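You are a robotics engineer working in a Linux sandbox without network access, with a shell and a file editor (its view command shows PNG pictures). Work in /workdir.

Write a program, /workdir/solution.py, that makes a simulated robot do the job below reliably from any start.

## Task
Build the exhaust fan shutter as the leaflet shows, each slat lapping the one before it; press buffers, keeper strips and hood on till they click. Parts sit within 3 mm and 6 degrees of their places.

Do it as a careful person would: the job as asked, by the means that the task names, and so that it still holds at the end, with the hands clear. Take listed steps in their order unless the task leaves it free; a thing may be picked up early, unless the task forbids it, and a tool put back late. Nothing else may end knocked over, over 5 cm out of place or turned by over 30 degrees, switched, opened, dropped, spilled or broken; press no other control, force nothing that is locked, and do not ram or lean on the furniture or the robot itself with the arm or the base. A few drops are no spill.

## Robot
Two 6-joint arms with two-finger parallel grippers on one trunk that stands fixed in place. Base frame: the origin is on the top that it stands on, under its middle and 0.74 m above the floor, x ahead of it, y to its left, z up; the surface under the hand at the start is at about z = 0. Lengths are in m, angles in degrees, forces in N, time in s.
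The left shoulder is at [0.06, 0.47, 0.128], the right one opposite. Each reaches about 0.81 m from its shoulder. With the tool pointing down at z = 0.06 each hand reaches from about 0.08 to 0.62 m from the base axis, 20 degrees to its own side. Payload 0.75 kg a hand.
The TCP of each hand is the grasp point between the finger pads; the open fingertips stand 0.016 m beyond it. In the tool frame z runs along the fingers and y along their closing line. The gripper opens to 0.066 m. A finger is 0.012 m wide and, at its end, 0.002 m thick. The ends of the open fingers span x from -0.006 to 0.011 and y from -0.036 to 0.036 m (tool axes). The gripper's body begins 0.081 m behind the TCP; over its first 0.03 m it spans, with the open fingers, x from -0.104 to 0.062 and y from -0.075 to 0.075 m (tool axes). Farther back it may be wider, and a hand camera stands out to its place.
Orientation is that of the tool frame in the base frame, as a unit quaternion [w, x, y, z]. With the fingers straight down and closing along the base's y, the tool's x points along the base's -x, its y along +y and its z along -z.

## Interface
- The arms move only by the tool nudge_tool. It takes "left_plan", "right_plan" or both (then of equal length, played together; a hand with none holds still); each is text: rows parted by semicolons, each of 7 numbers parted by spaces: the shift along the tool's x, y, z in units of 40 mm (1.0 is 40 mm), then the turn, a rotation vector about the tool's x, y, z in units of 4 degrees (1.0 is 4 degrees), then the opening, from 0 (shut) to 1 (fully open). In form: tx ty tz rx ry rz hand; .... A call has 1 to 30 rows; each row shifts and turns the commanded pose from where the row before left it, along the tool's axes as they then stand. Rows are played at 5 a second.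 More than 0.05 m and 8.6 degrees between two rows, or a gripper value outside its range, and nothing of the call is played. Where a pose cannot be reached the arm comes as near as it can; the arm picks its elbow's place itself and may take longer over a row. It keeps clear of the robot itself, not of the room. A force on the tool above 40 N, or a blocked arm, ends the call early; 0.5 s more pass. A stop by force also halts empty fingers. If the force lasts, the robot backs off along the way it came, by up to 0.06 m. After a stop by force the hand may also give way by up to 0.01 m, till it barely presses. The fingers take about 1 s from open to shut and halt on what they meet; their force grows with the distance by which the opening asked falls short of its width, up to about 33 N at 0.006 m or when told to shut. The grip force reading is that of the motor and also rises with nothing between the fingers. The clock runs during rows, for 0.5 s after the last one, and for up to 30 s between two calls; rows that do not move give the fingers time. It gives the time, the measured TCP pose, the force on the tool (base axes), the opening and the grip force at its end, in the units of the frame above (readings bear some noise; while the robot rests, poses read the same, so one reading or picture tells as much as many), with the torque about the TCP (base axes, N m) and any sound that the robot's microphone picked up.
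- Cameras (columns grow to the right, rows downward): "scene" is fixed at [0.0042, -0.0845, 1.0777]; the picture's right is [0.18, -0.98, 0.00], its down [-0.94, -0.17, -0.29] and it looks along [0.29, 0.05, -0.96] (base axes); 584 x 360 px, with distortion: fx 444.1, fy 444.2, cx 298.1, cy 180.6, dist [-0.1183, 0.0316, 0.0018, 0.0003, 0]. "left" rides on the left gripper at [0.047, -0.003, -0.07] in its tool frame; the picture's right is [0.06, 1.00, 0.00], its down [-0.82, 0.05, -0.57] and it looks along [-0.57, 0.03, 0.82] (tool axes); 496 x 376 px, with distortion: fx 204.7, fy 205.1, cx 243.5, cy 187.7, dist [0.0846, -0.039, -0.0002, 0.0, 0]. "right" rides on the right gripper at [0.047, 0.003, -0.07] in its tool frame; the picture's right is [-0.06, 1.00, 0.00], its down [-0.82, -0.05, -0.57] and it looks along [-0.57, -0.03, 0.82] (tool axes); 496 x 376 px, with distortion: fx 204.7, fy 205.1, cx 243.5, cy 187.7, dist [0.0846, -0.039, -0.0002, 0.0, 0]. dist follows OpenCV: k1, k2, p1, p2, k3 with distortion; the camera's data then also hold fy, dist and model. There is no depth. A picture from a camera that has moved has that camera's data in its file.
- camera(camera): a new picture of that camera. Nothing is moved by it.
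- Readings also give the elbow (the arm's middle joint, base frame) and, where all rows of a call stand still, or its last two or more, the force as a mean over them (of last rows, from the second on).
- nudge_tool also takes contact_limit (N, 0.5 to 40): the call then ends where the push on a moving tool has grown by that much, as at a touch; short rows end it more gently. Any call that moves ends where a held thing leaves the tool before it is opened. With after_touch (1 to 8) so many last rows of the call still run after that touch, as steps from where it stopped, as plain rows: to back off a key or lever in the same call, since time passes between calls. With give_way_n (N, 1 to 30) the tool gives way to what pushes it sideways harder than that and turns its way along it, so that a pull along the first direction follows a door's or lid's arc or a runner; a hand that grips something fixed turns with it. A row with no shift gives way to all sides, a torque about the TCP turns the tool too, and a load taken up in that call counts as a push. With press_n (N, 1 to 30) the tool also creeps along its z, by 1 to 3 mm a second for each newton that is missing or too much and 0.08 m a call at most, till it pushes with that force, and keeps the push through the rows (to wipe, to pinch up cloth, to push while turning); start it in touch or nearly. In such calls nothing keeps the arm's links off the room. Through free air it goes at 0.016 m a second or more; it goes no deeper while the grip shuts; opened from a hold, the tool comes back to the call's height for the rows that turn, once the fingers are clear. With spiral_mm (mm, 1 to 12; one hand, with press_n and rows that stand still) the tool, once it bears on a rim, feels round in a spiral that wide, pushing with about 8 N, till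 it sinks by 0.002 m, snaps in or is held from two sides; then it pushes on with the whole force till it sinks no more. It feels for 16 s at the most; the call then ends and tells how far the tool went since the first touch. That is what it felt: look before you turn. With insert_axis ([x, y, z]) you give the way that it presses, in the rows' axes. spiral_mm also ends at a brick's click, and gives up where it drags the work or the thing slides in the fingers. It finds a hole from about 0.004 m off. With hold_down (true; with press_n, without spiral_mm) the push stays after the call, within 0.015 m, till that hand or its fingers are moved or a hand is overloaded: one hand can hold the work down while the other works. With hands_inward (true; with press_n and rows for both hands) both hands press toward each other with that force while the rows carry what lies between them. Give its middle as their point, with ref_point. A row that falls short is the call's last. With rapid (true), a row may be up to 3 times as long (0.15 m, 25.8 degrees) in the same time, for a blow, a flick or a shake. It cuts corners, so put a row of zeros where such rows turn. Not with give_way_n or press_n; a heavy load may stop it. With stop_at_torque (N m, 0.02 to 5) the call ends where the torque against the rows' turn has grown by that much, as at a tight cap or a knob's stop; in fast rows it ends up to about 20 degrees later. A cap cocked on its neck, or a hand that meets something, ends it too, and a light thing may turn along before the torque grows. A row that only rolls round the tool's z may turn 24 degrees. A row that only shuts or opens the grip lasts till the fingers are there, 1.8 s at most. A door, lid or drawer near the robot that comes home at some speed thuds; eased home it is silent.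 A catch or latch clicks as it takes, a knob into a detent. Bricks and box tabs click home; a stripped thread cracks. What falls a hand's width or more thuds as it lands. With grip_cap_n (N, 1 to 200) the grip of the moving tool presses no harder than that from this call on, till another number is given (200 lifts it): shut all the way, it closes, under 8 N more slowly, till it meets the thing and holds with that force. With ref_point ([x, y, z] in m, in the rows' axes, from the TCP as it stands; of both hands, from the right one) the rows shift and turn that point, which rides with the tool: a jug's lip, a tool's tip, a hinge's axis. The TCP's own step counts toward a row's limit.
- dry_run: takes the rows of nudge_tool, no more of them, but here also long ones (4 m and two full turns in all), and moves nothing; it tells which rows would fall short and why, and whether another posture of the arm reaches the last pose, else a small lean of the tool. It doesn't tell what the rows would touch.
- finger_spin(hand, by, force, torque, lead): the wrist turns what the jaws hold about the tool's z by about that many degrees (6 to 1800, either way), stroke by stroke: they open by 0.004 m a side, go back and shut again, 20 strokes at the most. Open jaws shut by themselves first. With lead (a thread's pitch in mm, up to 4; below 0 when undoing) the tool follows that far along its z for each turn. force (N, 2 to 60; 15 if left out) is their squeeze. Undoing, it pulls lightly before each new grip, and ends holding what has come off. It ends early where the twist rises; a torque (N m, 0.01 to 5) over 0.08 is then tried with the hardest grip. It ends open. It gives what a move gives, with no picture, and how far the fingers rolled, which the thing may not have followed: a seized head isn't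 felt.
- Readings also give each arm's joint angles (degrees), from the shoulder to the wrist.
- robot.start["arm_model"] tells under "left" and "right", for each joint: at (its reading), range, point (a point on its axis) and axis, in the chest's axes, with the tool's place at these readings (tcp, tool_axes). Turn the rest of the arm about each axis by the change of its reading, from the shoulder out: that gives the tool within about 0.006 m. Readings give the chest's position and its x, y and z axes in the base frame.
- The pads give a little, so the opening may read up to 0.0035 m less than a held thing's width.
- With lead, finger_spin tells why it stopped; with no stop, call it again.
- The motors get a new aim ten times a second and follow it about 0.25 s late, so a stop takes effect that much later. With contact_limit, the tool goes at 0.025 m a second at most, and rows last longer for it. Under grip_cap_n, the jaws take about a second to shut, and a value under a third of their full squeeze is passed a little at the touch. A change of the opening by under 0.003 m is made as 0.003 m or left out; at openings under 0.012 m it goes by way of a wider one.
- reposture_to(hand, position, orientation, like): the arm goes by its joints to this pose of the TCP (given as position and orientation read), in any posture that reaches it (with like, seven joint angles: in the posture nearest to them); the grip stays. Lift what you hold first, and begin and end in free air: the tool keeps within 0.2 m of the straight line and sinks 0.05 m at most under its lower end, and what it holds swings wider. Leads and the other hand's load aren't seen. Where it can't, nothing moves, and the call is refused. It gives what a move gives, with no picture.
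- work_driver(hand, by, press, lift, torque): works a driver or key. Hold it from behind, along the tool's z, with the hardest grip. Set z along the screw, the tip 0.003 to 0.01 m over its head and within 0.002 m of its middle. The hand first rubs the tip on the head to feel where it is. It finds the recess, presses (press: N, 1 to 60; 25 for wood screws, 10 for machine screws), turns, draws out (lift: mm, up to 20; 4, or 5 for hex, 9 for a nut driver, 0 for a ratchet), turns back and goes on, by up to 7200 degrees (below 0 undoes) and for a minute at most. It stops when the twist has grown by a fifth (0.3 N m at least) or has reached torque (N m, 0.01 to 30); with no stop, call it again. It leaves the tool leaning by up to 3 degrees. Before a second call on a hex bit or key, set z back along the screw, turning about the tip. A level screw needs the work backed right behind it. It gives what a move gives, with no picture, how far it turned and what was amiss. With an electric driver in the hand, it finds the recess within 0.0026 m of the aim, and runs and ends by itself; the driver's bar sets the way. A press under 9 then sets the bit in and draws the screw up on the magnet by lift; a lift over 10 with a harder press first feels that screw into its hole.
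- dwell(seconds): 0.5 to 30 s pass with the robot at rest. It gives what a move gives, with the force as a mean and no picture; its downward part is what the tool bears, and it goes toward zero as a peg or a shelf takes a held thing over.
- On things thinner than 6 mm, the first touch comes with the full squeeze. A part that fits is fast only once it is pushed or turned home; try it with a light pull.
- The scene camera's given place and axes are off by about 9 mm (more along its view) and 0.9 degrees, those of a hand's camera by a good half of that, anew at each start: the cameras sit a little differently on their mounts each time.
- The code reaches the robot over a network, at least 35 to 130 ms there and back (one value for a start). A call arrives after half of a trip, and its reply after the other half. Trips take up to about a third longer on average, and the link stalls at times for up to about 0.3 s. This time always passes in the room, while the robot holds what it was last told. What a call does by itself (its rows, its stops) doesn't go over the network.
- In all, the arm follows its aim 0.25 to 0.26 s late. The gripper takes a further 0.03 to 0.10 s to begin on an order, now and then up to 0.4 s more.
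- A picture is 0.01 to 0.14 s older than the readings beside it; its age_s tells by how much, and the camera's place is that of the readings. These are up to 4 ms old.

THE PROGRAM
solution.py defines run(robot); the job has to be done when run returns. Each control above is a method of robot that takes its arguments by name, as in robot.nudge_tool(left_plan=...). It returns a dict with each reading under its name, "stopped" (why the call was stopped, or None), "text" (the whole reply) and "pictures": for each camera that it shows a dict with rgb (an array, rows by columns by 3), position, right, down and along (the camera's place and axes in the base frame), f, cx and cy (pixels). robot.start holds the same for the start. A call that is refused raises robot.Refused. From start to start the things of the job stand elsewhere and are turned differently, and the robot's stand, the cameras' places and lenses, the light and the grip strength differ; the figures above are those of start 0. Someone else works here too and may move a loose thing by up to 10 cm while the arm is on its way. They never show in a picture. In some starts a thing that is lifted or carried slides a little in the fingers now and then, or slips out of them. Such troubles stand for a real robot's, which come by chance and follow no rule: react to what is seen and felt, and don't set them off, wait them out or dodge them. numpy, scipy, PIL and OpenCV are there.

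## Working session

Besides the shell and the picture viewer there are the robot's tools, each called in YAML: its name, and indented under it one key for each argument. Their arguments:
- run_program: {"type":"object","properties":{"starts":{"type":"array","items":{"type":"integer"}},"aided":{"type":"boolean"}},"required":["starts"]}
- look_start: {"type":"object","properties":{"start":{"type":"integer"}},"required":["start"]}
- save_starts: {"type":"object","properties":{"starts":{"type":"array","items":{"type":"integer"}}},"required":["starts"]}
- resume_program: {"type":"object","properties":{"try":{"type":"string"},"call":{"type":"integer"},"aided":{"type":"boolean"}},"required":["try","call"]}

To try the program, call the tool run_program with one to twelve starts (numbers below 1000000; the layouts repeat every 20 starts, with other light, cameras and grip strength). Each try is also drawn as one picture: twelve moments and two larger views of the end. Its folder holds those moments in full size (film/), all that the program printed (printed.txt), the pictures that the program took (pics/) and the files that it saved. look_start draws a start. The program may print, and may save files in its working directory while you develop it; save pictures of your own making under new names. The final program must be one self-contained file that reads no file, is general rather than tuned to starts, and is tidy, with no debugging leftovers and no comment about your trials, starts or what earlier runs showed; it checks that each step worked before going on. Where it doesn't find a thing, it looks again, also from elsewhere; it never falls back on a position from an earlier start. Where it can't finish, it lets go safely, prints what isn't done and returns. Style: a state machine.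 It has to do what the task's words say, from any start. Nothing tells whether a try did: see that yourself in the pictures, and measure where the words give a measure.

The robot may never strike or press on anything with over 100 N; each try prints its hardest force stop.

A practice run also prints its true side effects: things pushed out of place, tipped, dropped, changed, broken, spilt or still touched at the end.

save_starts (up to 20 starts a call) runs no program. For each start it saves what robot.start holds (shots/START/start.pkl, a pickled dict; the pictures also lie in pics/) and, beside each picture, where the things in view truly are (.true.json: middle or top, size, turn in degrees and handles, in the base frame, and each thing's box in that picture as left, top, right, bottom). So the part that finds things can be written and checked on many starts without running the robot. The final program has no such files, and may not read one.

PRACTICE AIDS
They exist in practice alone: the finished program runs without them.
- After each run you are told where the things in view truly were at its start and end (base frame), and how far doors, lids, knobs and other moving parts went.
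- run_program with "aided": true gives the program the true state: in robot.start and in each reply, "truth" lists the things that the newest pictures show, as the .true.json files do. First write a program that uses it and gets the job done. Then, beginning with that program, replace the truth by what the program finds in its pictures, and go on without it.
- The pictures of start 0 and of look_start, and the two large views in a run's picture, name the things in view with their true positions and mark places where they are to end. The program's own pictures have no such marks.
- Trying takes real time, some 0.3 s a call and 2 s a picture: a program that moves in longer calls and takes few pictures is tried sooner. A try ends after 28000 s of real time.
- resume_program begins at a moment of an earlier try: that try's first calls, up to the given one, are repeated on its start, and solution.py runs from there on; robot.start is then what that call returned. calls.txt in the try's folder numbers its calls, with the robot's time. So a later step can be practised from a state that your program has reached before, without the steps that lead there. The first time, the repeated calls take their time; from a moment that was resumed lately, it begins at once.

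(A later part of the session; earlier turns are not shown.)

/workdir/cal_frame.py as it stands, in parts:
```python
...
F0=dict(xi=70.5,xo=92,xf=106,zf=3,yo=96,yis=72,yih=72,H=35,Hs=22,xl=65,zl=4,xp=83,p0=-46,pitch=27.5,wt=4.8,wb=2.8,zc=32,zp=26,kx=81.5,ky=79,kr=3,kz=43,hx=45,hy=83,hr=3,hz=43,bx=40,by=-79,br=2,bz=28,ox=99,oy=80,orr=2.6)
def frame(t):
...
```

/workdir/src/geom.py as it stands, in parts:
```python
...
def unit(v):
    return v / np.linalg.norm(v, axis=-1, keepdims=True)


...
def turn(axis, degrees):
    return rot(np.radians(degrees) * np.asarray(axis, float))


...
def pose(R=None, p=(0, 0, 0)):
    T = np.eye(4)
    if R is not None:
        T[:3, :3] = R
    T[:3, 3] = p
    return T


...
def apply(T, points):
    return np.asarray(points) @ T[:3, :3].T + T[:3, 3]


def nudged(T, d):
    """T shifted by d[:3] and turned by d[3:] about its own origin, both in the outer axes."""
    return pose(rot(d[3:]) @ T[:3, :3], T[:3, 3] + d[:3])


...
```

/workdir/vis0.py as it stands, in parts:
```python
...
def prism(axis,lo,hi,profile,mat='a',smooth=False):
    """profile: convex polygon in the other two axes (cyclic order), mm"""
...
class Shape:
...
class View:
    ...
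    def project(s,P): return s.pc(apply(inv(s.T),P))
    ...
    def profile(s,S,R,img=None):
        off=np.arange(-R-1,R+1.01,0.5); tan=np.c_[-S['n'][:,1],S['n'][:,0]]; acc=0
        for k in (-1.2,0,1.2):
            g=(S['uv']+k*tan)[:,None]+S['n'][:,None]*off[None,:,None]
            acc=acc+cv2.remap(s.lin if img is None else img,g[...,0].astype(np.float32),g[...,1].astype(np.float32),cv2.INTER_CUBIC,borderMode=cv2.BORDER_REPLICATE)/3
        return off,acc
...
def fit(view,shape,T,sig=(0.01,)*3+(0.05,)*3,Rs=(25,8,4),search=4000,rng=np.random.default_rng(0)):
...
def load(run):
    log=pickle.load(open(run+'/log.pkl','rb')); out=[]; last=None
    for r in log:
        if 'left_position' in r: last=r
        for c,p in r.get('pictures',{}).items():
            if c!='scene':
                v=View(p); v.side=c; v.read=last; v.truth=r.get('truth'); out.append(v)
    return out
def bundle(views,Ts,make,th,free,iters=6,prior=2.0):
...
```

View /workdir/v/m.png

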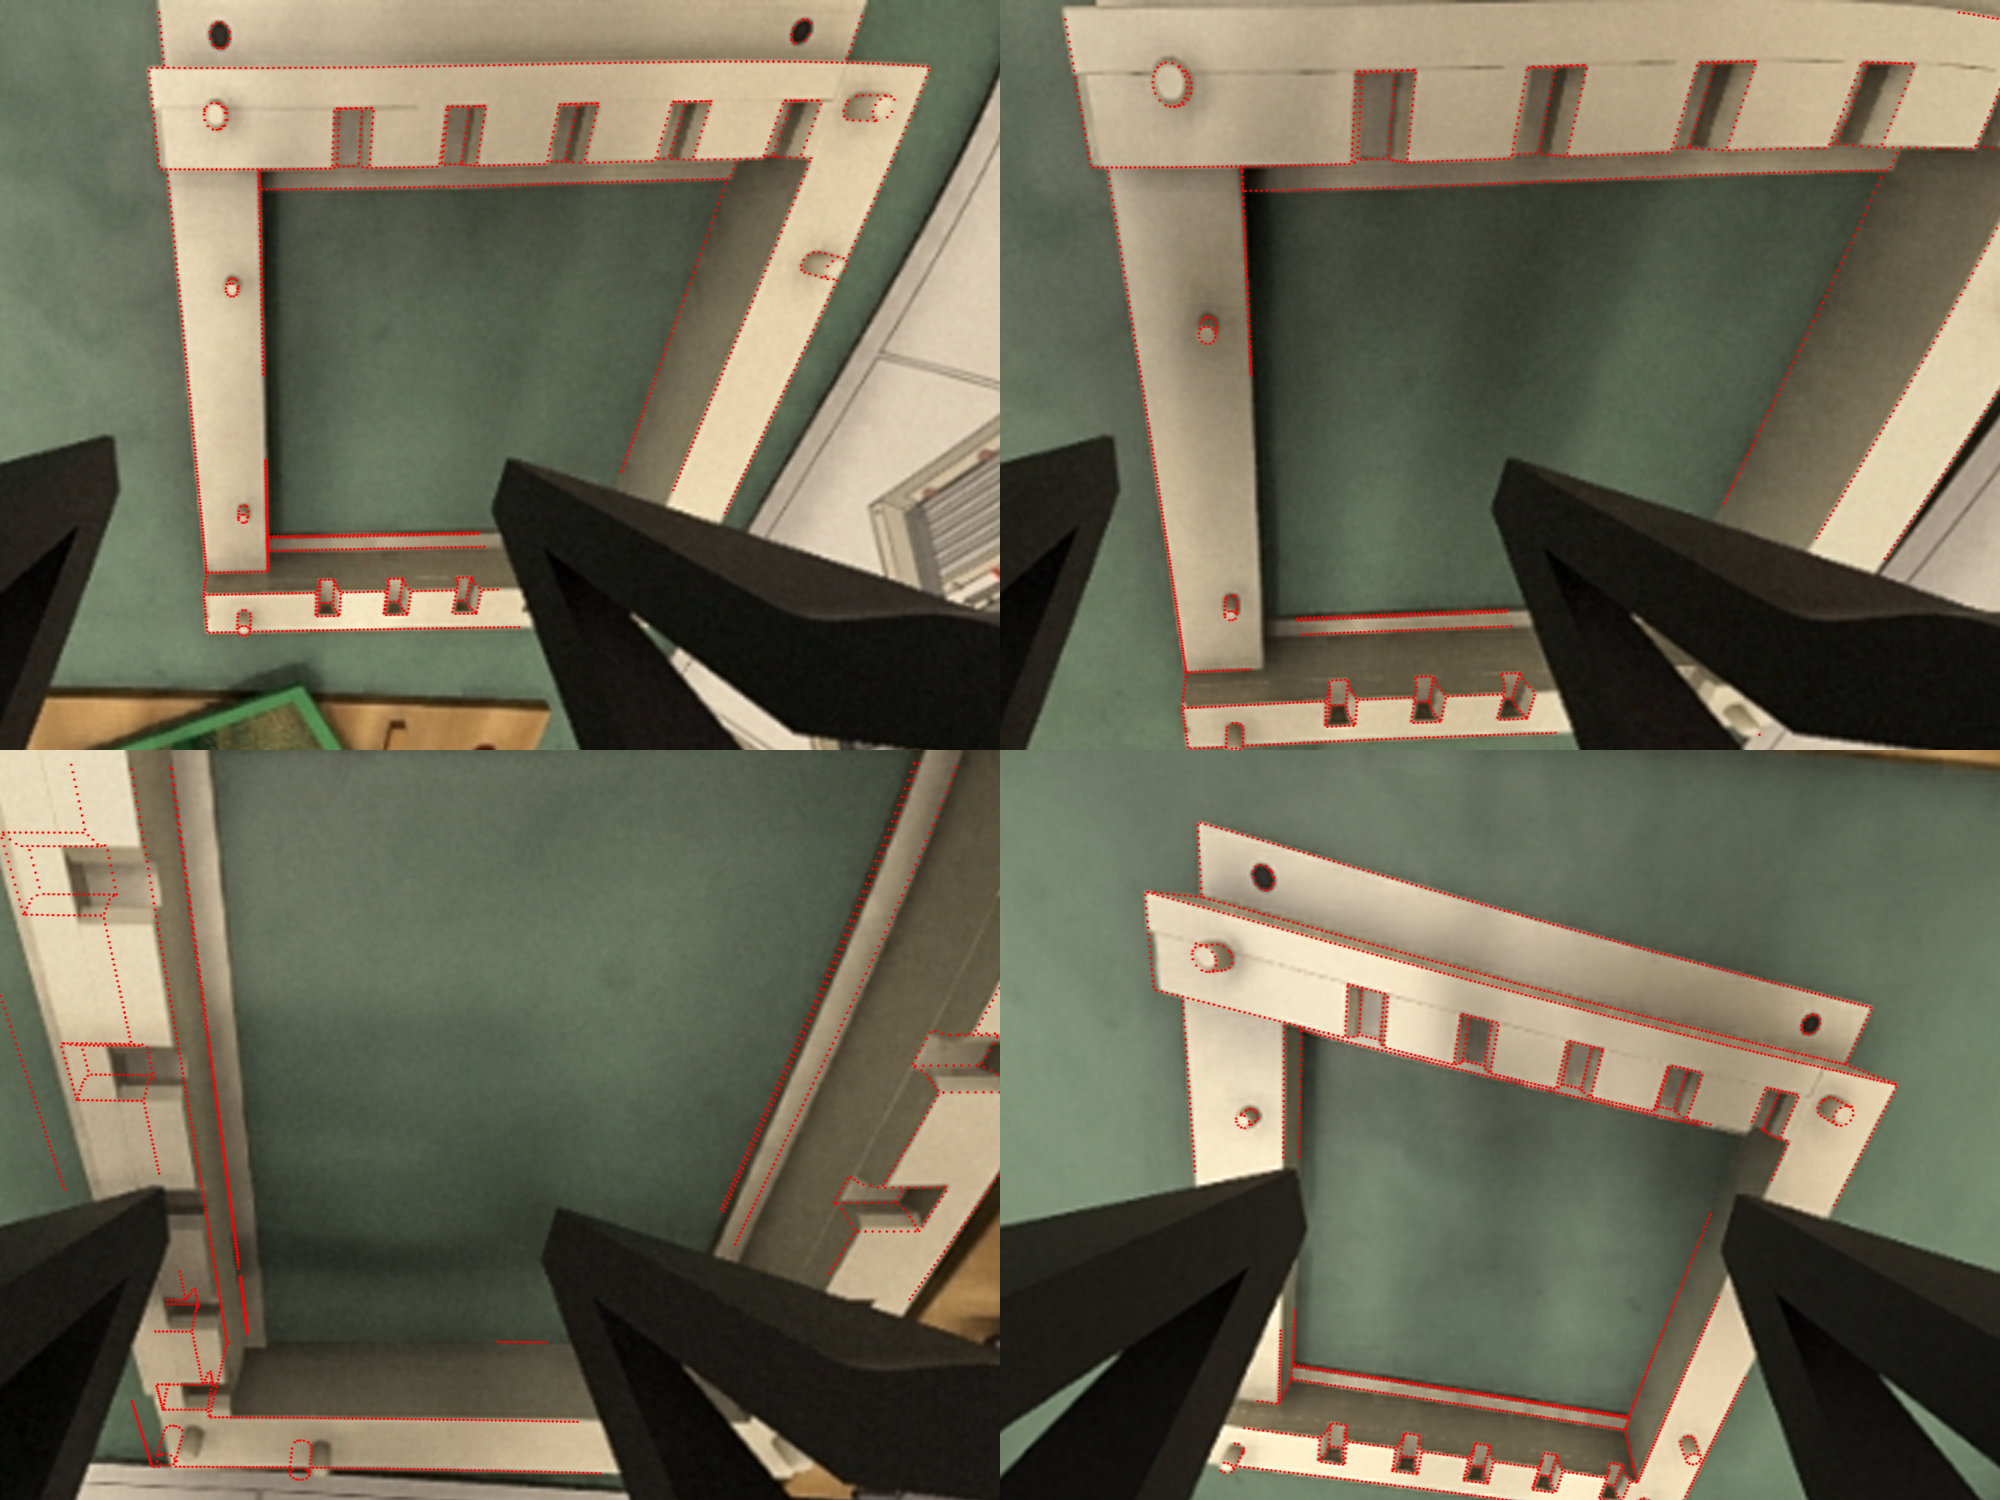

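```bash
cd /workdir; cat > cal_frame3.py <<'E'
from cal_frame import *
V=load('runs/005_start7')[2:12]+load('runs/004_start0')[14:]; Ts,th=pickle.load(open('fT2.pkl','rb'))
th.update(H=33,Hs=18,zf=2.3,zl=2.3,zp=24.5,zc=28.5,kz=42.7,hz=42.5,bz=25)
sh=frame(th)
for i in (12,13,14): Ts[i]=Ts[15]
for i,v in enumerate(V): Ts[i],q,S=fit(v,sh,Ts[i],(0.004,)*3+(0.02,)*3); print(i,round(q,2),end='; ')
th=bundle(V,Ts,frame,th,[k for k in F0 if k not in('yo',)],10)
pickle.dump((Ts,th),open('fT3.pkl','wb'))
np.set_printoptions(linewidth=200,suppress=True)
for i,v in enumerate(V):
    Tt=pose(turn(Z,-101),(0.285,0.072,0)) if i<10 else pose(turn(Z,-86),(0.401,0.094,0))
    C=Tt@inv(Ts[i])@v.T
    print(i,v.T[:3,3].round(3),np.array(v.read['left_joint angles'])[[0,1,3,4,5,6]],(gap(C,v.T)*[1e3,1e3,1e3,57.3,57.3,57.3]).round(1), v.read['left_wrist_force'])
E
python3 cal_frame3.py
```

```text
0 0.85; 1 0.86; 2 0.84; 3 0.85; 4 0.84; 5 0.85; 6 0.86; 7 0.85; 8 0.86; 9 0.85; 10 0.84; 11 0.84; 12 0.84; 13 0.85; 14 0.83; 15 0.84; 16 0.83; 17 0.83; 18 0.86; 19 0.86; 20 0.85; 21 0.85; 22 0.86; 23 0.85; 24 0.83; 25 0.82; 26 0.83; 27 0.83; rms 0.31254234564739647 inl 0.8219528498833386
xi=70.13(0.03) xo=90.07(0.03) xf=106.13(0.05) zf=2.14(0.13) yis=70.31(0.03) yih=74.21(0.04) H=33.07(0.05) Hs=17.80(0.08) xl=63.33(0.03) zl=2.64(0.06) xp=82.35(0.03) p0=-46.03(0.04) pitch=28.08(0.01) wt=4.88(0.02) wb=2.99(0.02) zc=28.61(0.16) zp=24.59(0.08) kx=81.11(0.05) ky=80.23(0.05) kr=2.74(0.03) kz=42.78(0.12) hx=45.12(0.06) hy=86.31(0.09) hr=2.74(0.04) hz=42.46(0.14) bx=39.80(0.06) by=-79.38(0.06) br=2.04(0.04) bz=25.55(0.17) ox=98.26(0.11) oy=80.10(0.12) orr=2.71(0.08)
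0 [0.237 0.069 0.216] [60.5 20.1 78.3 -0.1 81.1 60.5] [ 5.7  2.7 -1.3  3.8 -1.7 -1.3] [0.4, -1.1, 1.2]
1 [0.178 0.066 0.204] [67.6 16.6 85.9 -0.2 78.4 67.5] [ 6.3  3.7 -1.4  3.5 -2.  -1.5] [1.5, -3.3, -0.7]
2 [0.28  0.12  0.211] [ 60.7  20.   79.3  -0.2  80.4 -29.3] [ 7.2 -1.4  2.9  3.2 -2.  -1.3] [-2.1, 3.4, -0.4]
3 [0.282 0.176 0.206] [ 56.6  11.6  92.6  -0.2  76.2 -33.4] [ 8.3 -0.4  3.   3.  -1.7 -1.6] [0.8, -3.3, 0.3]
4 [0.332 0.078 0.212] [  60.3   19.8   79.6   -0.1   80.2 -119.2] [ 3.7 -2.5  1.4  2.7 -1.3 -1.3] [-1.2, 2.9, -0.1]
5 [0.391 0.078 0.213] [  54.3   26.4   69.1   -0.1   84.2 -125.1] [ 3.1 -3.   0.7  2.9 -1.  -1.1] [-2.2, 3.8, -1.1]
6 [0.347 0.134 0.194] [ 55.5  20.4  82.2  -0.1  78.4 -79.8] [ 5.8 -2.6  2.4  2.8 -1.4 -1.4] [2.6, -3.2, 0.9]
7 [0.223 0.13  0.196] [61.9 14.5 90.7 -0.2 75.5 16.9] [ 7.4  1.8  0.9  3.5 -2.2 -1.6] [2.6, -2.7, -0.1]
8 [0.226 0.01  0.2  ] [ 65.   23.1  76.6  -0.2  80.4 110.2] [ 3.4  3.1 -2.7  3.7 -1.5 -1.3] [-1.5, 3.8, -0.1]
9 [ 0.287 -0.015  0.201] [ 62.9  28.1  68.3  -0.2  83.7 152.6] [ 1.7  1.1 -2.7  3.4 -1.1 -1.1] [-1.8, 4.3, -0.8]
10 [0.284 0.184 0.14 ] [ 46.2  13.2 103.9   0.2  63.5  46.2] [ -8.2 -10.    9.3  -0.7  -1.6  -0.3] [2.8, -1.7, -0.5]
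11 [0.281 0.052 0.145] [57.1 30.7 75.   0.1 74.1 56.8] [-10.7  -9.6   8.   -1.   -1.5  -0.1] [-2.0, 2.4, -0.2]
12 [0.362 0.062 0.146] [49.2 39.9 58.7  0.  81.3 49.4] [-10.1  -9.7   8.2  -0.9  -1.7  -0.1] [-2.5, 4.0, -0.4]
13 [0.366 0.12  0.134] [44.5 32.3 74.4  0.1 74.3 44.7] [-9.  -9.9  8.6 -0.8 -1.9 -0.2] [1.9, -2.9, 0.0]
14 [0.364 0.185 0.137] [38.7 23.6 88.4  0.2 68.8 38.6] [-8.2 -9.7  8.8 -0.5 -1.8 -0.1] [3.0, -2.0, -1.3]
15 [0.215 0.184 0.14 ] [ 54.4   5.9 114.3   0.1  60.2  54.1] [-9.4 -9.8  8.9 -1.  -1.5 -0.3] [1.2, -2.4, -0.4]
16 [0.212 0.118 0.143] [ 60.2  14.3 101.6   0.   63.8  60.1] [-10.2  -9.1   7.9  -1.3  -1.5  -0.4] [-1.0, 1.7, 0.6]
17 [0.212 0.052 0.144] [64.3 24.3 85.8 -0.1 69.8 64.2] [-10.9 -10.4   8.   -1.3  -1.4  -0.1] [-1.2, 2.6, -0.7]
18 [0.338 0.17  0.219] [ 51.   18.8  80.   -0.1  82.6 -38.6] [-10.9  -0.4   8.9  -1.   -2.   -0.1] [1.3, -0.9, -1.3]
19 [0.337 0.169 0.154] [ 51.2  21.1  88.9  -0.4  69.4 -38.6] [-10.9  -0.4   9.   -0.9  -2.2  -0.2] [0.0, 0.1, 1.3]
20 [0.266 0.111 0.145] [ 62.8  23.7  86.6  -0.3  69.6 -27.4] [-11.3  -0.2   7.9  -1.6  -1.8  -0.4] [-2.0, 2.1, -0.8]
21 [0.337 0.113 0.145] [ 55.3  30.4  75.6  -0.3  74.  -34.4] [-11.9  -0.2   8.1  -1.2  -2.2  -0.1] [-1.7, 3.7, -1.0]
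22 [0.406 0.112 0.144] [ 49.2  40.   58.9  -0.2  81.2 -40.5] [-11.   -0.7   8.6  -0.6  -2.1  -0. ] [-2.4, 3.1, -0.1]
23 [0.343 0.076 0.221] [ 51.   18.4  79.9  -0.1  82.4 140.6] [ 0.4 -9.  11.9 -1.5 -1.5 -0.2] [2.4, -2.2, -0.3]
24 [0.342 0.078 0.152] [ 51.   20.7  89.9  -0.2  68.7 140.8] [ 0.2 -9.4 12.6 -1.4 -1.5 -0.1] [0.1, 0.2, 1.7]
25 [0.273 0.136 0.138] [ 53.8   7.1 112.8  -0.3  60.6 143.7] [-0.  -9.1 12.1 -1.6 -1.4 -0.4] [1.9, -2.3, -1.4]
26 [0.34  0.137 0.145] [ 45.8  13.3 102.6  -0.3  63.7 135.8] [-0.7 -7.8 11.4 -1.3 -1.8 -0.3] [-1.6, 1.7, 0.5]
27 [0.41  0.137 0.146] [ 39.4  22.2  88.9  -0.2  68.6 129.5] [ 0.3 -7.6 11.1 -1.1 -1.8 -0.3] [-2.3, 1.9, 0.1]
```

```bash
cd /workdir; cat > kin0.py <<'E'
from cal_frame import *
from scipy.optimize import least_squares
np.set_printoptions(linewidth=200,suppress=True,precision=2)
IDX=[0,1,3,4,5,6]
def chain(m,q):
    T=np.eye(4); pts=[];axs=[]
    for k,i in enumerate(IDX):
        a=unit(np.array(m['axis'][i],float)); p=np.array(m['point'][i])+[0,0,0.128]
        pts.append(apply(T,p)); axs.append(T[:3,:3]@a)
        R=turn(a,q[k]-m['at'][i]); T=T@pose(R,p-R@p)
    return T,np.array(pts),np.array(axs)
def tool(r,side):
    q=r[side+'_orientation']; return pose(Rotation.from_quat([q[1],q[2],q[3],q[0]]).as_matrix(),r[side+'_position'])
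def gtorque(m,q,Tt):
    _,p,a=chain(m,q)
    ms=[(1,(p[1]+p[2])/2,0.8),(2,(p[2]+p[3])/2,0.35),(3,(p[3]+p[4])/2,0.35),(4,p[5],0.1),(5,Tt[:3,3]-0.11*Tt[:3,2],0.6)]
    return np.array([sum(a[j]@np.cross(c-p[j],[0,0,-9.81*w]) for k,c,w in ms if k>=j) for j in range(6)])
if __name__=='__main__':
  Ts,th=pickle.load(open('fT3.pkl','rb'))
  for run,sl,TT,Tt in (('runs/005_start7',slice(2,12),Ts[:10],pose(turn(Z,-101),(0.285,0.072,0))),('runs/004_start0',slice(14,99),Ts[10:],pose(turn(Z,-86),(0.401,0.094,0)))):
    V=load(run)[sl]; m=pickle.load(open(run+'/log.pkl','rb'))[0]['arm_model']['left']
    Cs=[Tt@inv(T)@v.T for T,v in zip(TT,V)]
    print((inv(tool(V[0].read,'left'))@V[0].T).round(4).tolist())
    for use in ('mount+off','+base','+grav'):
        def res(x):
            out=[]
            for v,C in zip(V,Cs):
                q=np.array(v.read['left_joint angles'])[IDX]; Tr=tool(v.read,'left')
                dq=x[:6]+(x[18:21]@np.eye(6)[[1,2,4]]*gtorque(m,q,Tr) if use=='+grav' else 0)
                B=nudged(np.eye(4),x[12:18]*np.r_[[1e-3]*3,[1/57.3]*3]*(np.ones(6) if use!='mount+off' else np.array([.1,.1,0,0,0,0.1])))
                P=B@chain(m,q+dq)[0]@inv(chain(m,q)[0])@v.T@nudged(np.eye(4),x[6:12]*np.r_[[1e-3]*3,[1/57.3]*3])
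                out.append(gap(C,P)*[1e3,1e3,1e3,57.3*3,57.3*3,57.3*3])
            return np.r_[np.concatenate(out),x/np.r_[[3]*6,[8]*3,[.5]*3,[5]*3,[1]*3,[1]*3]*0.5]
        s=least_squares(res,np.zeros(21)); r=s.fun[:-21].reshape(-1,6)/[1,1,1,3,3,3]
        print(use,'off',s.x[:6],'mount',s.x[6:12],'base',s.x[12:18],'grav',s.x[18:],'\n rms',r.std(0))
    print(r)
E
python3 kin0.py
```

```text
[[0.0587, -0.8179, -0.5723, 0.0474], [0.9983, 0.0475, 0.0346, -0.0031], [-0.0011, -0.5734, 0.8193, -0.0701], [0.0, 0.0, 0.0, 1.0]]
mount+off off [ 0.26  1.23 -0.61 -2.95  1.44 -0.41] mount [ 1.86  4.66 -4.6  -0.23  0.44  0.32] base [ 4.4  -4.31  0.    0.    0.   -1.63] grav [0. 0. 0.] 
 rms [0.25 0.44 0.4  0.06 0.05 0.02]
+base off [ 0.4   0.36  0.06 -3.    1.66  0.27] mount [ 1.46  2.04 -1.06 -0.24  0.45  0.3 ] base [ 1.99 -0.71  1.29  0.01  0.09 -0.73] grav [0. 0. 0.] 
 rms [0.17 0.21 0.18 0.06 0.05 0.02]
+grav off [ 0.43  0.47  0.63 -3.    1.6   0.27] mount [ 1.47  2.15 -1.19 -0.25  0.45  0.3 ] base [ 1.93 -0.28  1.34  0.06  0.13 -0.69] grav [-0.01 -0.19  0.05] 
 rms [0.16 0.2  0.16 0.07 0.05 0.02]
[[ 0.02  0.   -0.02  0.03  0.   -0.01]
 [ 0.06  0.17 -0.13 -0.06  0.04 -0.02]
 [-0.05 -0.54  0.31  0.15  0.05  0.01]
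 [ 0.31  0.23  0.06 -0.1   0.04 -0.03]
 [ 0.04  0.01  0.12 -0.02 -0.   -0.02]
 [-0.01  0.06 -0.03  0.04  0.   -0.01]
 [ 0.06  0.12 -0.24 -0.07 -0.01  0.04]
 [-0.4  -0.08 -0.23  0.04 -0.12  0.02]
 [-0.    0.07  0.11  0.02 -0.01  0.01]
 [-0.   -0.05  0.04 -0.01  0.03  0.01]]
[[0.0594, -0.8169, -0.5738, 0.0478], [0.9982, 0.0487, 0.034, -0.003], [0.0002, -0.5748, 0.8183, -0.0697], [0.0, 0.0, 0.0, 1.0]]
mount+off off [ 1.09  0.01  0.12 -0.75 -2.23  0.64] mount [ -5.15   2.41 -11.37   0.2    0.26   0.16] base [-14.25   3.17  -0.     0.     0.     4.79] grav [0. 0. 0.] 
 rms [0.4  0.55 0.59 0.11 0.09 0.08]
+base off [ 0.91  0.43 -0.18 -0.52 -2.15  0.33] mount [ -5.18   2.16 -10.92   0.2    0.25   0.17] base [-2.02  0.17  0.64 -0.02 -0.29  0.57] grav [0. 0. 0.] 
 rms [0.41 0.42 0.44 0.11 0.09 0.09]
+grav off [ 0.88  0.12 -0.12 -0.51 -1.99  0.32] mount [ -5.18   1.83 -10.46   0.19   0.25   0.18] base [-1.97 -0.14  0.14 -0.04 -0.31  0.54] grav [ 0.03 -0.02  0.09] 
 rms [0.42 0.42 0.43 0.11 0.09 0.09]
[[ 0.6  -0.59  0.52  0.06  0.17 -0.09]
 [-0.29  0.39 -0.38  0.06  0.04  0.05]
 [-0.25  0.28 -0.02 -0.06 -0.01  0.05]
 [ 0.05 -0.15  0.23 -0.06 -0.12  0.02]
 [ 0.23 -0.43  0.23  0.07  0.02  0.08]
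 [-0.   -0.24 -0.06  0.08  0.04 -0.01]
 [ 0.11  0.72 -0.9  -0.12 -0.11 -0.12]
 [ 0.06 -0.32 -0.48 -0.04 -0.08  0.1 ]
 [-0.    0.16 -0.   -0.03  0.13  0.06]
 [-0.13 -0.17  0.26  0.16 -0.02  0.03]
 [ 0.49  0.32 -0.19 -0.26  0.07 -0.19]
 [-0.52  0.32 -0.25 -0.14 -0.13  0.05]
 [ 0.06 -0.24  0.17  0.26  0.08  0.07]
 [ 0.66 -0.13  0.45 -0.07  0.08 -0.08]
 [ 0.48 -0.73  0.96  0.04  0.07  0.15]
 [ 0.   -0.37  0.36 -0.02  0.11 -0.12]
 [-1.08  0.57 -0.4  -0.02 -0.12 -0.05]
 [-0.47  0.6  -0.48 -0.01  0.01 -0.02]]
```

```bash
cd /workdir; python3 - <<'E'
import cv2,numpy as np
P='runs/005_start7/pics/'
ims=[]
for f in ('068_left','061_left','064_left','148_right','141_right','146_right'):
    im=cv2.imread(P+f+'.png')[120:376].astype(np.float32)
    im=np.clip(cv2.GaussianBlur(im,(0,0),0.7)*3.5,0,255).astype(np.uint8)
    ims.append(cv2.resize(im,None,fx=1.4,fy=1.4,interpolation=cv2.INTER_CUBIC))
cv2.imwrite('v/m.png',np.vstack([np.hstack(ims[:3]),np.hstack(ims[3:])]))
E
```

```text
(no output)
```

View /workdir/v/m.png

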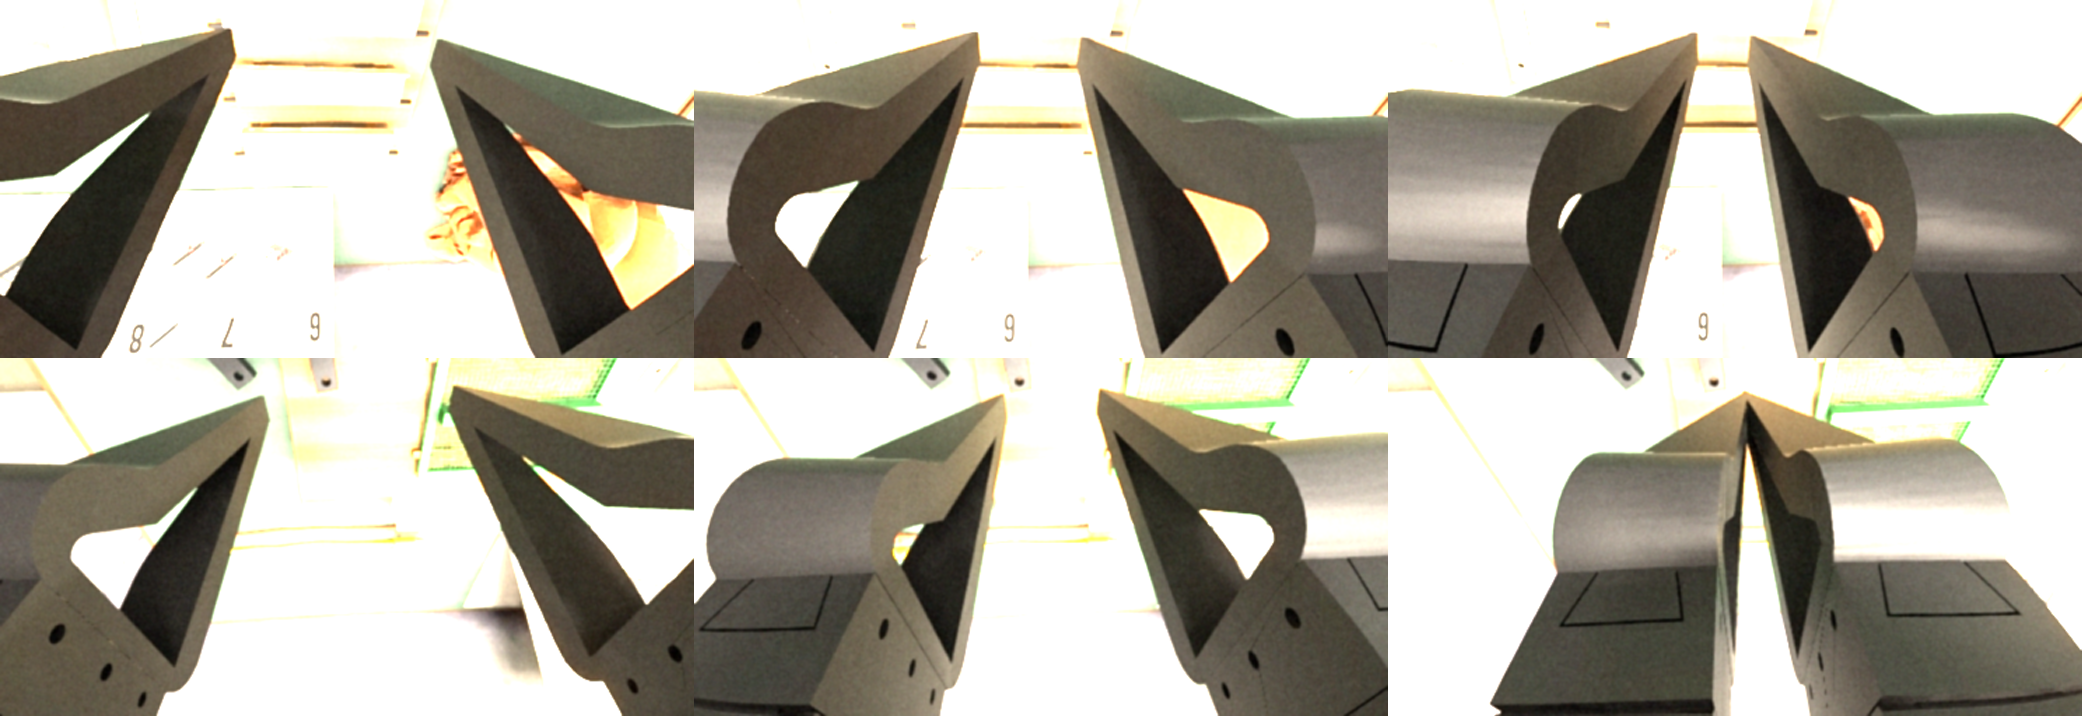

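```bash
cd /workdir; cat > cal_finger.py <<'E'
from kin0 import *
# lines of the +y finger (mm, y from the inner face at the tip): A(top tip corner) -> A2 ; A->B ; B->B2
NOM={'left':pose(Rotation.from_matrix([[0.059,-0.8174,-0.573],[0.9983,0.048,0.0343],[-0.0005,-0.574,0.8188]]).as_matrix(),(0.0475,-0.003,-0.070)),
 'right':pose(Rotation.from_matrix([[-0.059,-0.8174,-0.573],[0.9983,-0.048,-0.0343],[0.0005,-0.574,0.8188]]).as_matrix(),(0.0475,0.003,-0.070))}
def lines(x):
    a0=np.array([6,x[0],16]); a1=np.array([x[1],x[2],-14]); b0=np.array([-6+x[7],0,16]); b1=np.array([x[3],x[4],-30]); t0=np.array([6,0,16]); 
    return [(a0,a1,0.06,0.95),(b0,b1,0.06,1),(t0,b0,0.25,0.75)]
def pts(x,w):
    P=[];Tn=[];sg=[]
    for s in (-1,1):
        for k,(a,b,f0,f1) in enumerate(lines(x)):
            f=np.linspace(f0,f1,14 if k<2 else 4)[:,None]
            P.append((a+(b-a)*f+[0,w/2+x[5],0])*[1,s,1]*MM); Tn.append(np.tile((b-a)*[1,s,1],(len(f),1))); sg+=[s*(1 if k==0 else -1)]*len(f)
    return np.vstack(P),unit(np.vstack(Tn)),np.array(sg)
def tips(v):
    d=(cv2.GaussianBlur(v.rgb,(0,0),1).max(2)<55).astype(np.uint8); d[:110]=0
    d=cv2.morphologyEx(d,cv2.MORPH_OPEN,np.ones((3,3))); n,lab,st,_=cv2.connectedComponentsWithStats(d); out=[]
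    for sl in (np.s_[:,100:246],np.s_[:,252:400]):
        m=np.isin(lab,np.nonzero(st[:,4]>4000)[0][1:])[sl]; ys,xs=np.nonzero(m); xs=xs+sl[1].start
        k=np.argmin(ys+0.7*abs(xs-249)); out.append((xs[k],ys[k]))
    return np.array(out,float)
if __name__=='__main__':
    V=load('runs/005_start7'); groups=[[(v,w) for v,w in zip(V[24:29],(49.5,33,16.5,0,66)) if w>20],[(v,w) for v,w in zip(V[-5:],(49.5,33,16.5,0,66)) if w>20]]
    for s in range(20):
        d=pickle.load(open(f'shots/{s}/start.pkl','rb'))
        for side in ('left','right'):
            v=View(d['pictures'][side]); v.side=side; groups.append([(v,66)])
    x=np.array([2,20,16,-6,1,0,0,0.]); M=np.zeros((len(groups),6)); U=np.r_[[1e-3]*3,[1/57.3]*3]
    for i,g in enumerate(groups):
        v,w=g[-1]; t=tips(v)
        def f(m):
            v.T=nudged(NOM[v.side],np.r_[m,0,0,0]*U); return (v.project(np.array([[6,-w/2-1,16],[6,w/2+1,16]])*MM)[0]-t).ravel()
        M[i,:3]=least_squares(f,np.zeros(3)).x
    for it,R in enumerate((12,10,6,4,3,3,3)):
        obs=[]
        for i,g in enumerate(groups):
            for v,w in g:
                v.T=nudged(NOM[v.side],M[i]*U); P,Tn,sg=pts(x,w); uv=v.project(P)[0]; t=unit(v.project(P+Tn*1e-4)[0]-uv); n=np.c_[t[:,1],-t[:,0]]*sg[:,None]
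                off,p=v.profile(dict(uv=uv,n=n),R); p=p.mean(2); gr=(p[:,2:]-p[:,:-2]); k=np.clip(gr.argmax(1),1,gr.shape[1]-2); r=np.arange(len(k))
                a,b,c=gr[r,k-1],gr[r,k],gr[r,k+1]; pos=off[1:-1][k]+np.clip(0.25*(a-c)/np.minimum(a-2*b+c,-1e-6),-.5,.5)
                obs.append((i,v,w,uv+n*pos[:,None],n,b>6))
        def res(z):
            x=z[:8]; M=z[8:].reshape(-1,6); out=[]
            for i,v,w,uv,n,ok in obs:
                v.T=nudged(NOM[v.side],M[i]*U); out.append(((v.project(pts(x,w)[0])[0]-uv)*n).sum(1)*ok)
            return np.r_[np.concatenate(out),(M/[6,6,6,.4,.4,.4]).ravel()*0.3,x[5:]*0.3]
        sp=np.zeros((len(obs)*64+M.size+3,8+M.size)); sp[:,:8]=1
        for k,o in enumerate(obs): sp[k*64:k*64+64,8+6*o[0]:14+6*o[0]]=1
        sp[len(obs)*64:-3,8:]=np.eye(M.size)
        s=least_squares(res,np.r_[x,M.ravel()],loss='soft_l1',f_scale=0.5,jac_sparsity=sp,max_nfev=15,x_scale='jac'); x=s.x[:8]; M=s.x[8:].reshape(-1,6)
        print(R,x,np.median(abs(s.fun[:len(obs)*64])),M.mean(0),M.std(0))
    print(M[:4]); print(M[16:18]); pickle.dump((x,M),open('fing.pkl','wb'))
    print(np.median(s.fun[:len(obs)*64].reshape(-1,64),0))
E
python3 cal_finger.py
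```

```text
12 [ -2.1   15.64  23.32 -10.47   0.31   0.18   0.     2.76] 0.4266351030066162 [-1.46 -0.54 -2.93 -0.02 -0.09  0.04] [6.5  4.58 9.36 0.41 0.23 0.83]
10 [  9.16  12.41   5.17 -12.56   0.7    0.34   0.     2.33] 0.2642406972381885 [-1.61 -0.57 -3.64 -0.02 -0.37  0.09] [ 6.72  4.87 11.17  0.47  0.69  1.46]
6 [  6.53  12.02  10.2  -19.12   4.1   -0.07   0.     2.62] 0.12070954389648958 [-2.4  -0.75 -2.35 -0.03 -0.05  0.06] [ 6.72  6.64 11.89  0.78  0.57  1.77]
4 [  4.15  12.5   12.79 -20.23   4.59  -0.     0.     2.39] 0.08527660239366125 [-2.37 -0.36 -2.67  0.01 -0.02  0.26] [ 7.49  5.32 12.84  0.73  0.3   1.15]
3 [  2.82  12.41  14.17 -20.37   4.64  -0.     0.     2.33] 0.07116754217119248 [-2.54 -0.27 -2.62  0.06 -0.    0.22] [ 6.79  5.03 12.58  0.98  0.35  1.16]
3 [  2.45  12.3   14.49 -20.43   4.64  -0.     0.     2.27] 0.0701680899296698 [-2.77 -0.13 -2.73  0.1   0.06  0.24] [ 5.89  4.89 13.09  1.19  0.71  1.2 ]
3 [  2.37  12.32  14.35 -20.45   4.64  -0.     0.     2.25] 0.07192593418253246 [-2.85 -0.09 -2.71  0.11  0.08  0.24] [ 5.6   4.85 12.97  1.24  0.82  1.18]
[[ -3.84   1.21  -1.48  -0.72  -0.18  -0.21]
 [ -0.57  -6.17  -9.77  -0.1   -0.11  -0.06]
 [  1.52  -5.76 -10.46  -0.46   0.23  -0.26]
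 [ -6.41   2.86   5.44  -0.06  -0.06   0.02]]
[[-3.67  0.95 -1.69 -0.84 -0.23 -0.26]
 [-0.03 -6.05 -9.49 -0.   -0.46 -0.11]]
[-0.02 -0.03  0.   -0.    0.    0.01  0.04 -0.01 -0.02 -0.   -0.01  0.01 -0.    0.   -0.    0.    0.   -0.01  0.01  0.    0.02 -0.    0.01 -0.03  0.    0.02  0.01  0.01  0.01  0.01  0.01  0.    0.04
  0.01 -0.   -0.    0.02  0.02  0.01  0.01  0.03  0.01  0.   -0.01  0.05 -0.   -0.02  0.   -0.02 -0.01 -0.01  0.01  0.    0.03  0.04  0.   -0.04  0.04  0.04  0.01  0.04  0.   -0.   -0.01]
```

```bash
cd /workdir; cat > cal_parts.py <<'E'
from kin0 import *
def slat(t):
    g=type('o',(),t)
    return Shape([box(-g.L,g.L,g.y0,g.yp,g.z0,g.z1),box(-g.L,g.L,g.y0,g.y1,g.z1,g.zl),cyl(0,-g.L,g.L,g.yp,g.zr,g.rr),cyl(0,g.L,g.Lp,g.yp,g.zp,g.rp,'k'),cyl(0,-g.Lp,-g.L,g.yp,g.zp,g.rp,'k')])
S0=dict(L=68,Lp=80.5,y0=-18.5,y1=-17,yp=16,z0=-3,z1=-1.6,zl=7,zr=-4.2,rr=2.6,zp=-4.2,rp=2.3)
def screen(t):
    g=type('o',(),t)
    return Shape([box(s*g.xi,s*g.xo,-g.yo,g.yo,0,g.h) for s in (-1,1)]+[box(-g.xi,g.xi,s*g.yi,s*g.yo,0,g.h) for s in (-1,1)]+[box(-g.bx,g.bx,-g.by,g.by,g.b0,g.H),box(-g.xi,g.xi,-g.yi,g.yi,g.b0-0.5,g.b0,'m')])
C0=dict(xo=68.5,yo=70.5,xi=60.5,yi=62.5,h=4,bx=60,by=6,H=16,b0=2)
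def hood(t):
    g=type('o',(),t)
    return Shape([box(-g.L,g.L,-g.W,g.W,0,g.h),prism(0,-g.L,g.L,[(g.W,g.h),(g.y1,g.z1),(g.y1i,g.z1),(g.y0i,g.h)]),prism(0,-g.L,g.L,[(g.y1,g.z1),(g.y2,g.H),(g.y2i,g.H),(g.y1i,g.z1)])]+[cyl(2,g.h,g.h+.1,s*g.hx,g.hy,g.hr,'k') for s in (-1,1)])
H0=dict(L=69,W=9,h=8,y1=8,z1=22,y1i=5,y0i=6,y2=1,y2i=-2,H=36,hx=45,hy=0,hr=3.2)
def keeper(t):
    g=type('o',(),t)
    return Shape([box(-g.W,g.W,-g.L,g.L,0,g.h)]+[cyl(2,g.h,g.h+.1,g.hx,s*g.hy,g.hr,'k') for s in (-1,1)])
K0=dict(W=9,L=88,h=12,hx=0,hy=80,hr=3.3)
def board(t):
    g=type('o',(),t); return Shape([box(-g.a,g.a,-g.b,g.b,0,g.h)])
if __name__=='__main__':
    A=load('runs/005_start7'); ims=[]
    jobs=[('slat',slat,S0,A[12:24],pose(turn(Z,-92),(0.262,0.306,0.024)),['Lp','z0']),
      ('screen',screen,C0,A[29:35]+A[39:41]+A[45:49],pose(turn(Z,-90),(0.365,-0.155,0.016)),['yo']),
      ('hood',hood,H0,A[35:49],pose(turn(Z,-90),(0.475,-0.175,0.009)),['L']),
      ('keeper',keeper,K0,A[49:55],pose(turn(Z,-84),(0.254,-0.315,0.009)),['L'])]
    out={}
    for name,mk,th,V,T0,fix in jobs:
        sh=mk(th); Ts=[]
        for v in V:
            v.free=~(cv2.dilate((~v.free).astype(np.uint8),np.ones((1,1)))>0)
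            if name=='keeper': v.free[:148]=True
            T,q,S=fit(v,sh,T0,(0.008,)*3+(0.03,)*3,Rs=(35,8,4),search=20000); Ts.append(T); print(name,round(q,2),len(S['P']),(gap(T,T0)*[1e3,1e3,1e3,57.3,57.3,57.3]).round(1))
        out[name]=Ts
    pickle.dump(out,open('pT.pkl','wb'))
E
python3 cal_parts.py; python3 - <<'E'
import pickle,numpy as np
np.set_printoptions(linewidth=200,suppress=True,precision=1)
x,M=pickle.load(open('/workdir/fing.pkl','rb')); print(np.c_[np.arange(len(M))-2,M][(abs(M[:,3:]).max(1)>1.2)|(abs(M[:,:3]).max(1)>14)])
E
```

```text
slat 0.86 179 [-1.7 -1.8 -8.5 -2.8 -1.1  2.5]
slat 0.85 129 [-6.2 -6.4 -4.9 -2.1  0.3  3.4]
slat 0.85 107 [ -8.3  -1.9 -13.   -0.9   0.7   1.7]
slat 0.86 228 [ -5.3 -10.4   0.1  -3.5   2.7   2.6]
slat 0.87 53 [-0.4 -7.9 -0.7 -2.5 -0.3  3.3]
slat 0.88 138 [-11.7  -6.2  -2.6  -3.4   0.7   2.8]
slat 0.85 190 [-10.1 -13.8 -11.7  -2.7  -0.7   2.7]
slat 0.85 110 [-3.1 -6.5  0.4 -3.8  0.8  2.8]
slat 0.86 119 [ 0.3 -5.3  2.9 -3.4  0.1  2.6]
slat 0.78 263 [ -6.7 -10.8  -9.9  -2.5  -0.6   2.7]
slat 0.86 39 [-7.7 -6.7 -5.6 -0.9  1.   1.5]
slat 0.87 127 [ 0.9 -7.2 -0.7 -2.3 -1.4  2. ]
screen 0.86 256 [  6.6  -8.  -10.4  -1.3   0.8  -1.8]
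screen 0.86 155 [ 4.4 -7.4 -6.8 -0.7  0.5 -1.9]
screen 0.86 286 [ 1.8 -0.7 -9.5 -1.7  1.1 -1.8]
screen 0.85 241 [  3.3  -5.1 -10.3  -1.7   0.9  -1.5]
screen 0.84 262 [-4.7  1.9 -8.8 -1.7  0.2 -1.8]
screen 0.85 242 [ -3.6  -5.3 -12.5  -2.4   0.5  -1.6]
screen 0.86 96 [ -4.    1.5 -13.8  -1.6   1.1  -1.7]
screen 0.84 152 [-3.4  3.8 -9.  -0.4  2.5 -2.2]
screen 0.86 359 [  2.2  -1.9 -10.7  -1.4   0.7  -1.7]
screen 0.84 195 [ 5.9 -3.8 -9.8 -1.4  0.9 -1.7]
screen 0.86 188 [ 4.3 -3.3 -7.9 -1.5  0.8 -1.9]
screen 0 0 [0. 0. 0. 0. 0. 0.]
hood 0.68 206 [ 5.8  1.7 13.6 -1.8 -4.4 -1.6]
hood 0.87 91 [15.3 -0.3  8.7 -1.6 -1.1 -1.9]
hood 0.72 185 [  1.8   0.5 -13.2  -1.5   4.5  -2. ]
hood 0.8 152 [-4.7 -7.1 -7.2 -2.4  0.5 -1.8]
hood 0.84 108 [ -3.7  -4.8 -11.3  -1.8   0.9  -1.7]
hood 0.84 250 [-3.8 -3.8 -1.3 -1.4 -0.7 -1.8]
hood 0.73 182 [ -1.2  -0.6 -13.5  -0.4   0.6  -0.8]
hood 0.82 166 [ -0.9  -3.1 -13.7  -1.   -0.5  -0.8]
hood 0.85 284 [ 1.8  0.9 -7.4 -2.3 -0.7 -2.1]
hood 0.83 182 [ 0.6 -3.7 -8.  -0.6 -2.  -0.6]
hood 0.84 184 [  2.1  -5.5 -10.3  -0.9  -2.   -0.5]
hood 0.85 160 [ 5.9 -5.7 -6.9 -0.5  0.5 -1.8]
hood 0.82 131 [ 3.9 -7.  -6.4 -1.   0.5 -2.1]
hood 0 0 [0. 0. 0. 0. 0. 0.]
keeper 0 0 [0. 0. 0. 0. 0. 0.]
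keeper 0.88 52 [-0.   0.5 -8.3  0.  -0.  -1.1]
keeper 0.86 67 [ 1.6 -4.6 -9.8 -2.3  0.3 -1.4]
keeper 0.84 243 [-5.5 -4.9 -9.7 -3.4  0.6 -1.1]
keeper 0.87 36 [ 0.4 -7.3 -9.2 -0.1  1.4 -1.1]
keeper 0 0 [0. 0. 0. 0. 0. 0.]
[[  7.   23.5  -3.  -80.2   7.1   5.   -0.7]
 [ 10.   -7.7  13.1   3.9   2.    0.5   5.1]
 [ 27.   -7.7  13.9  -1.6   2.    0.2   5.5]]
```

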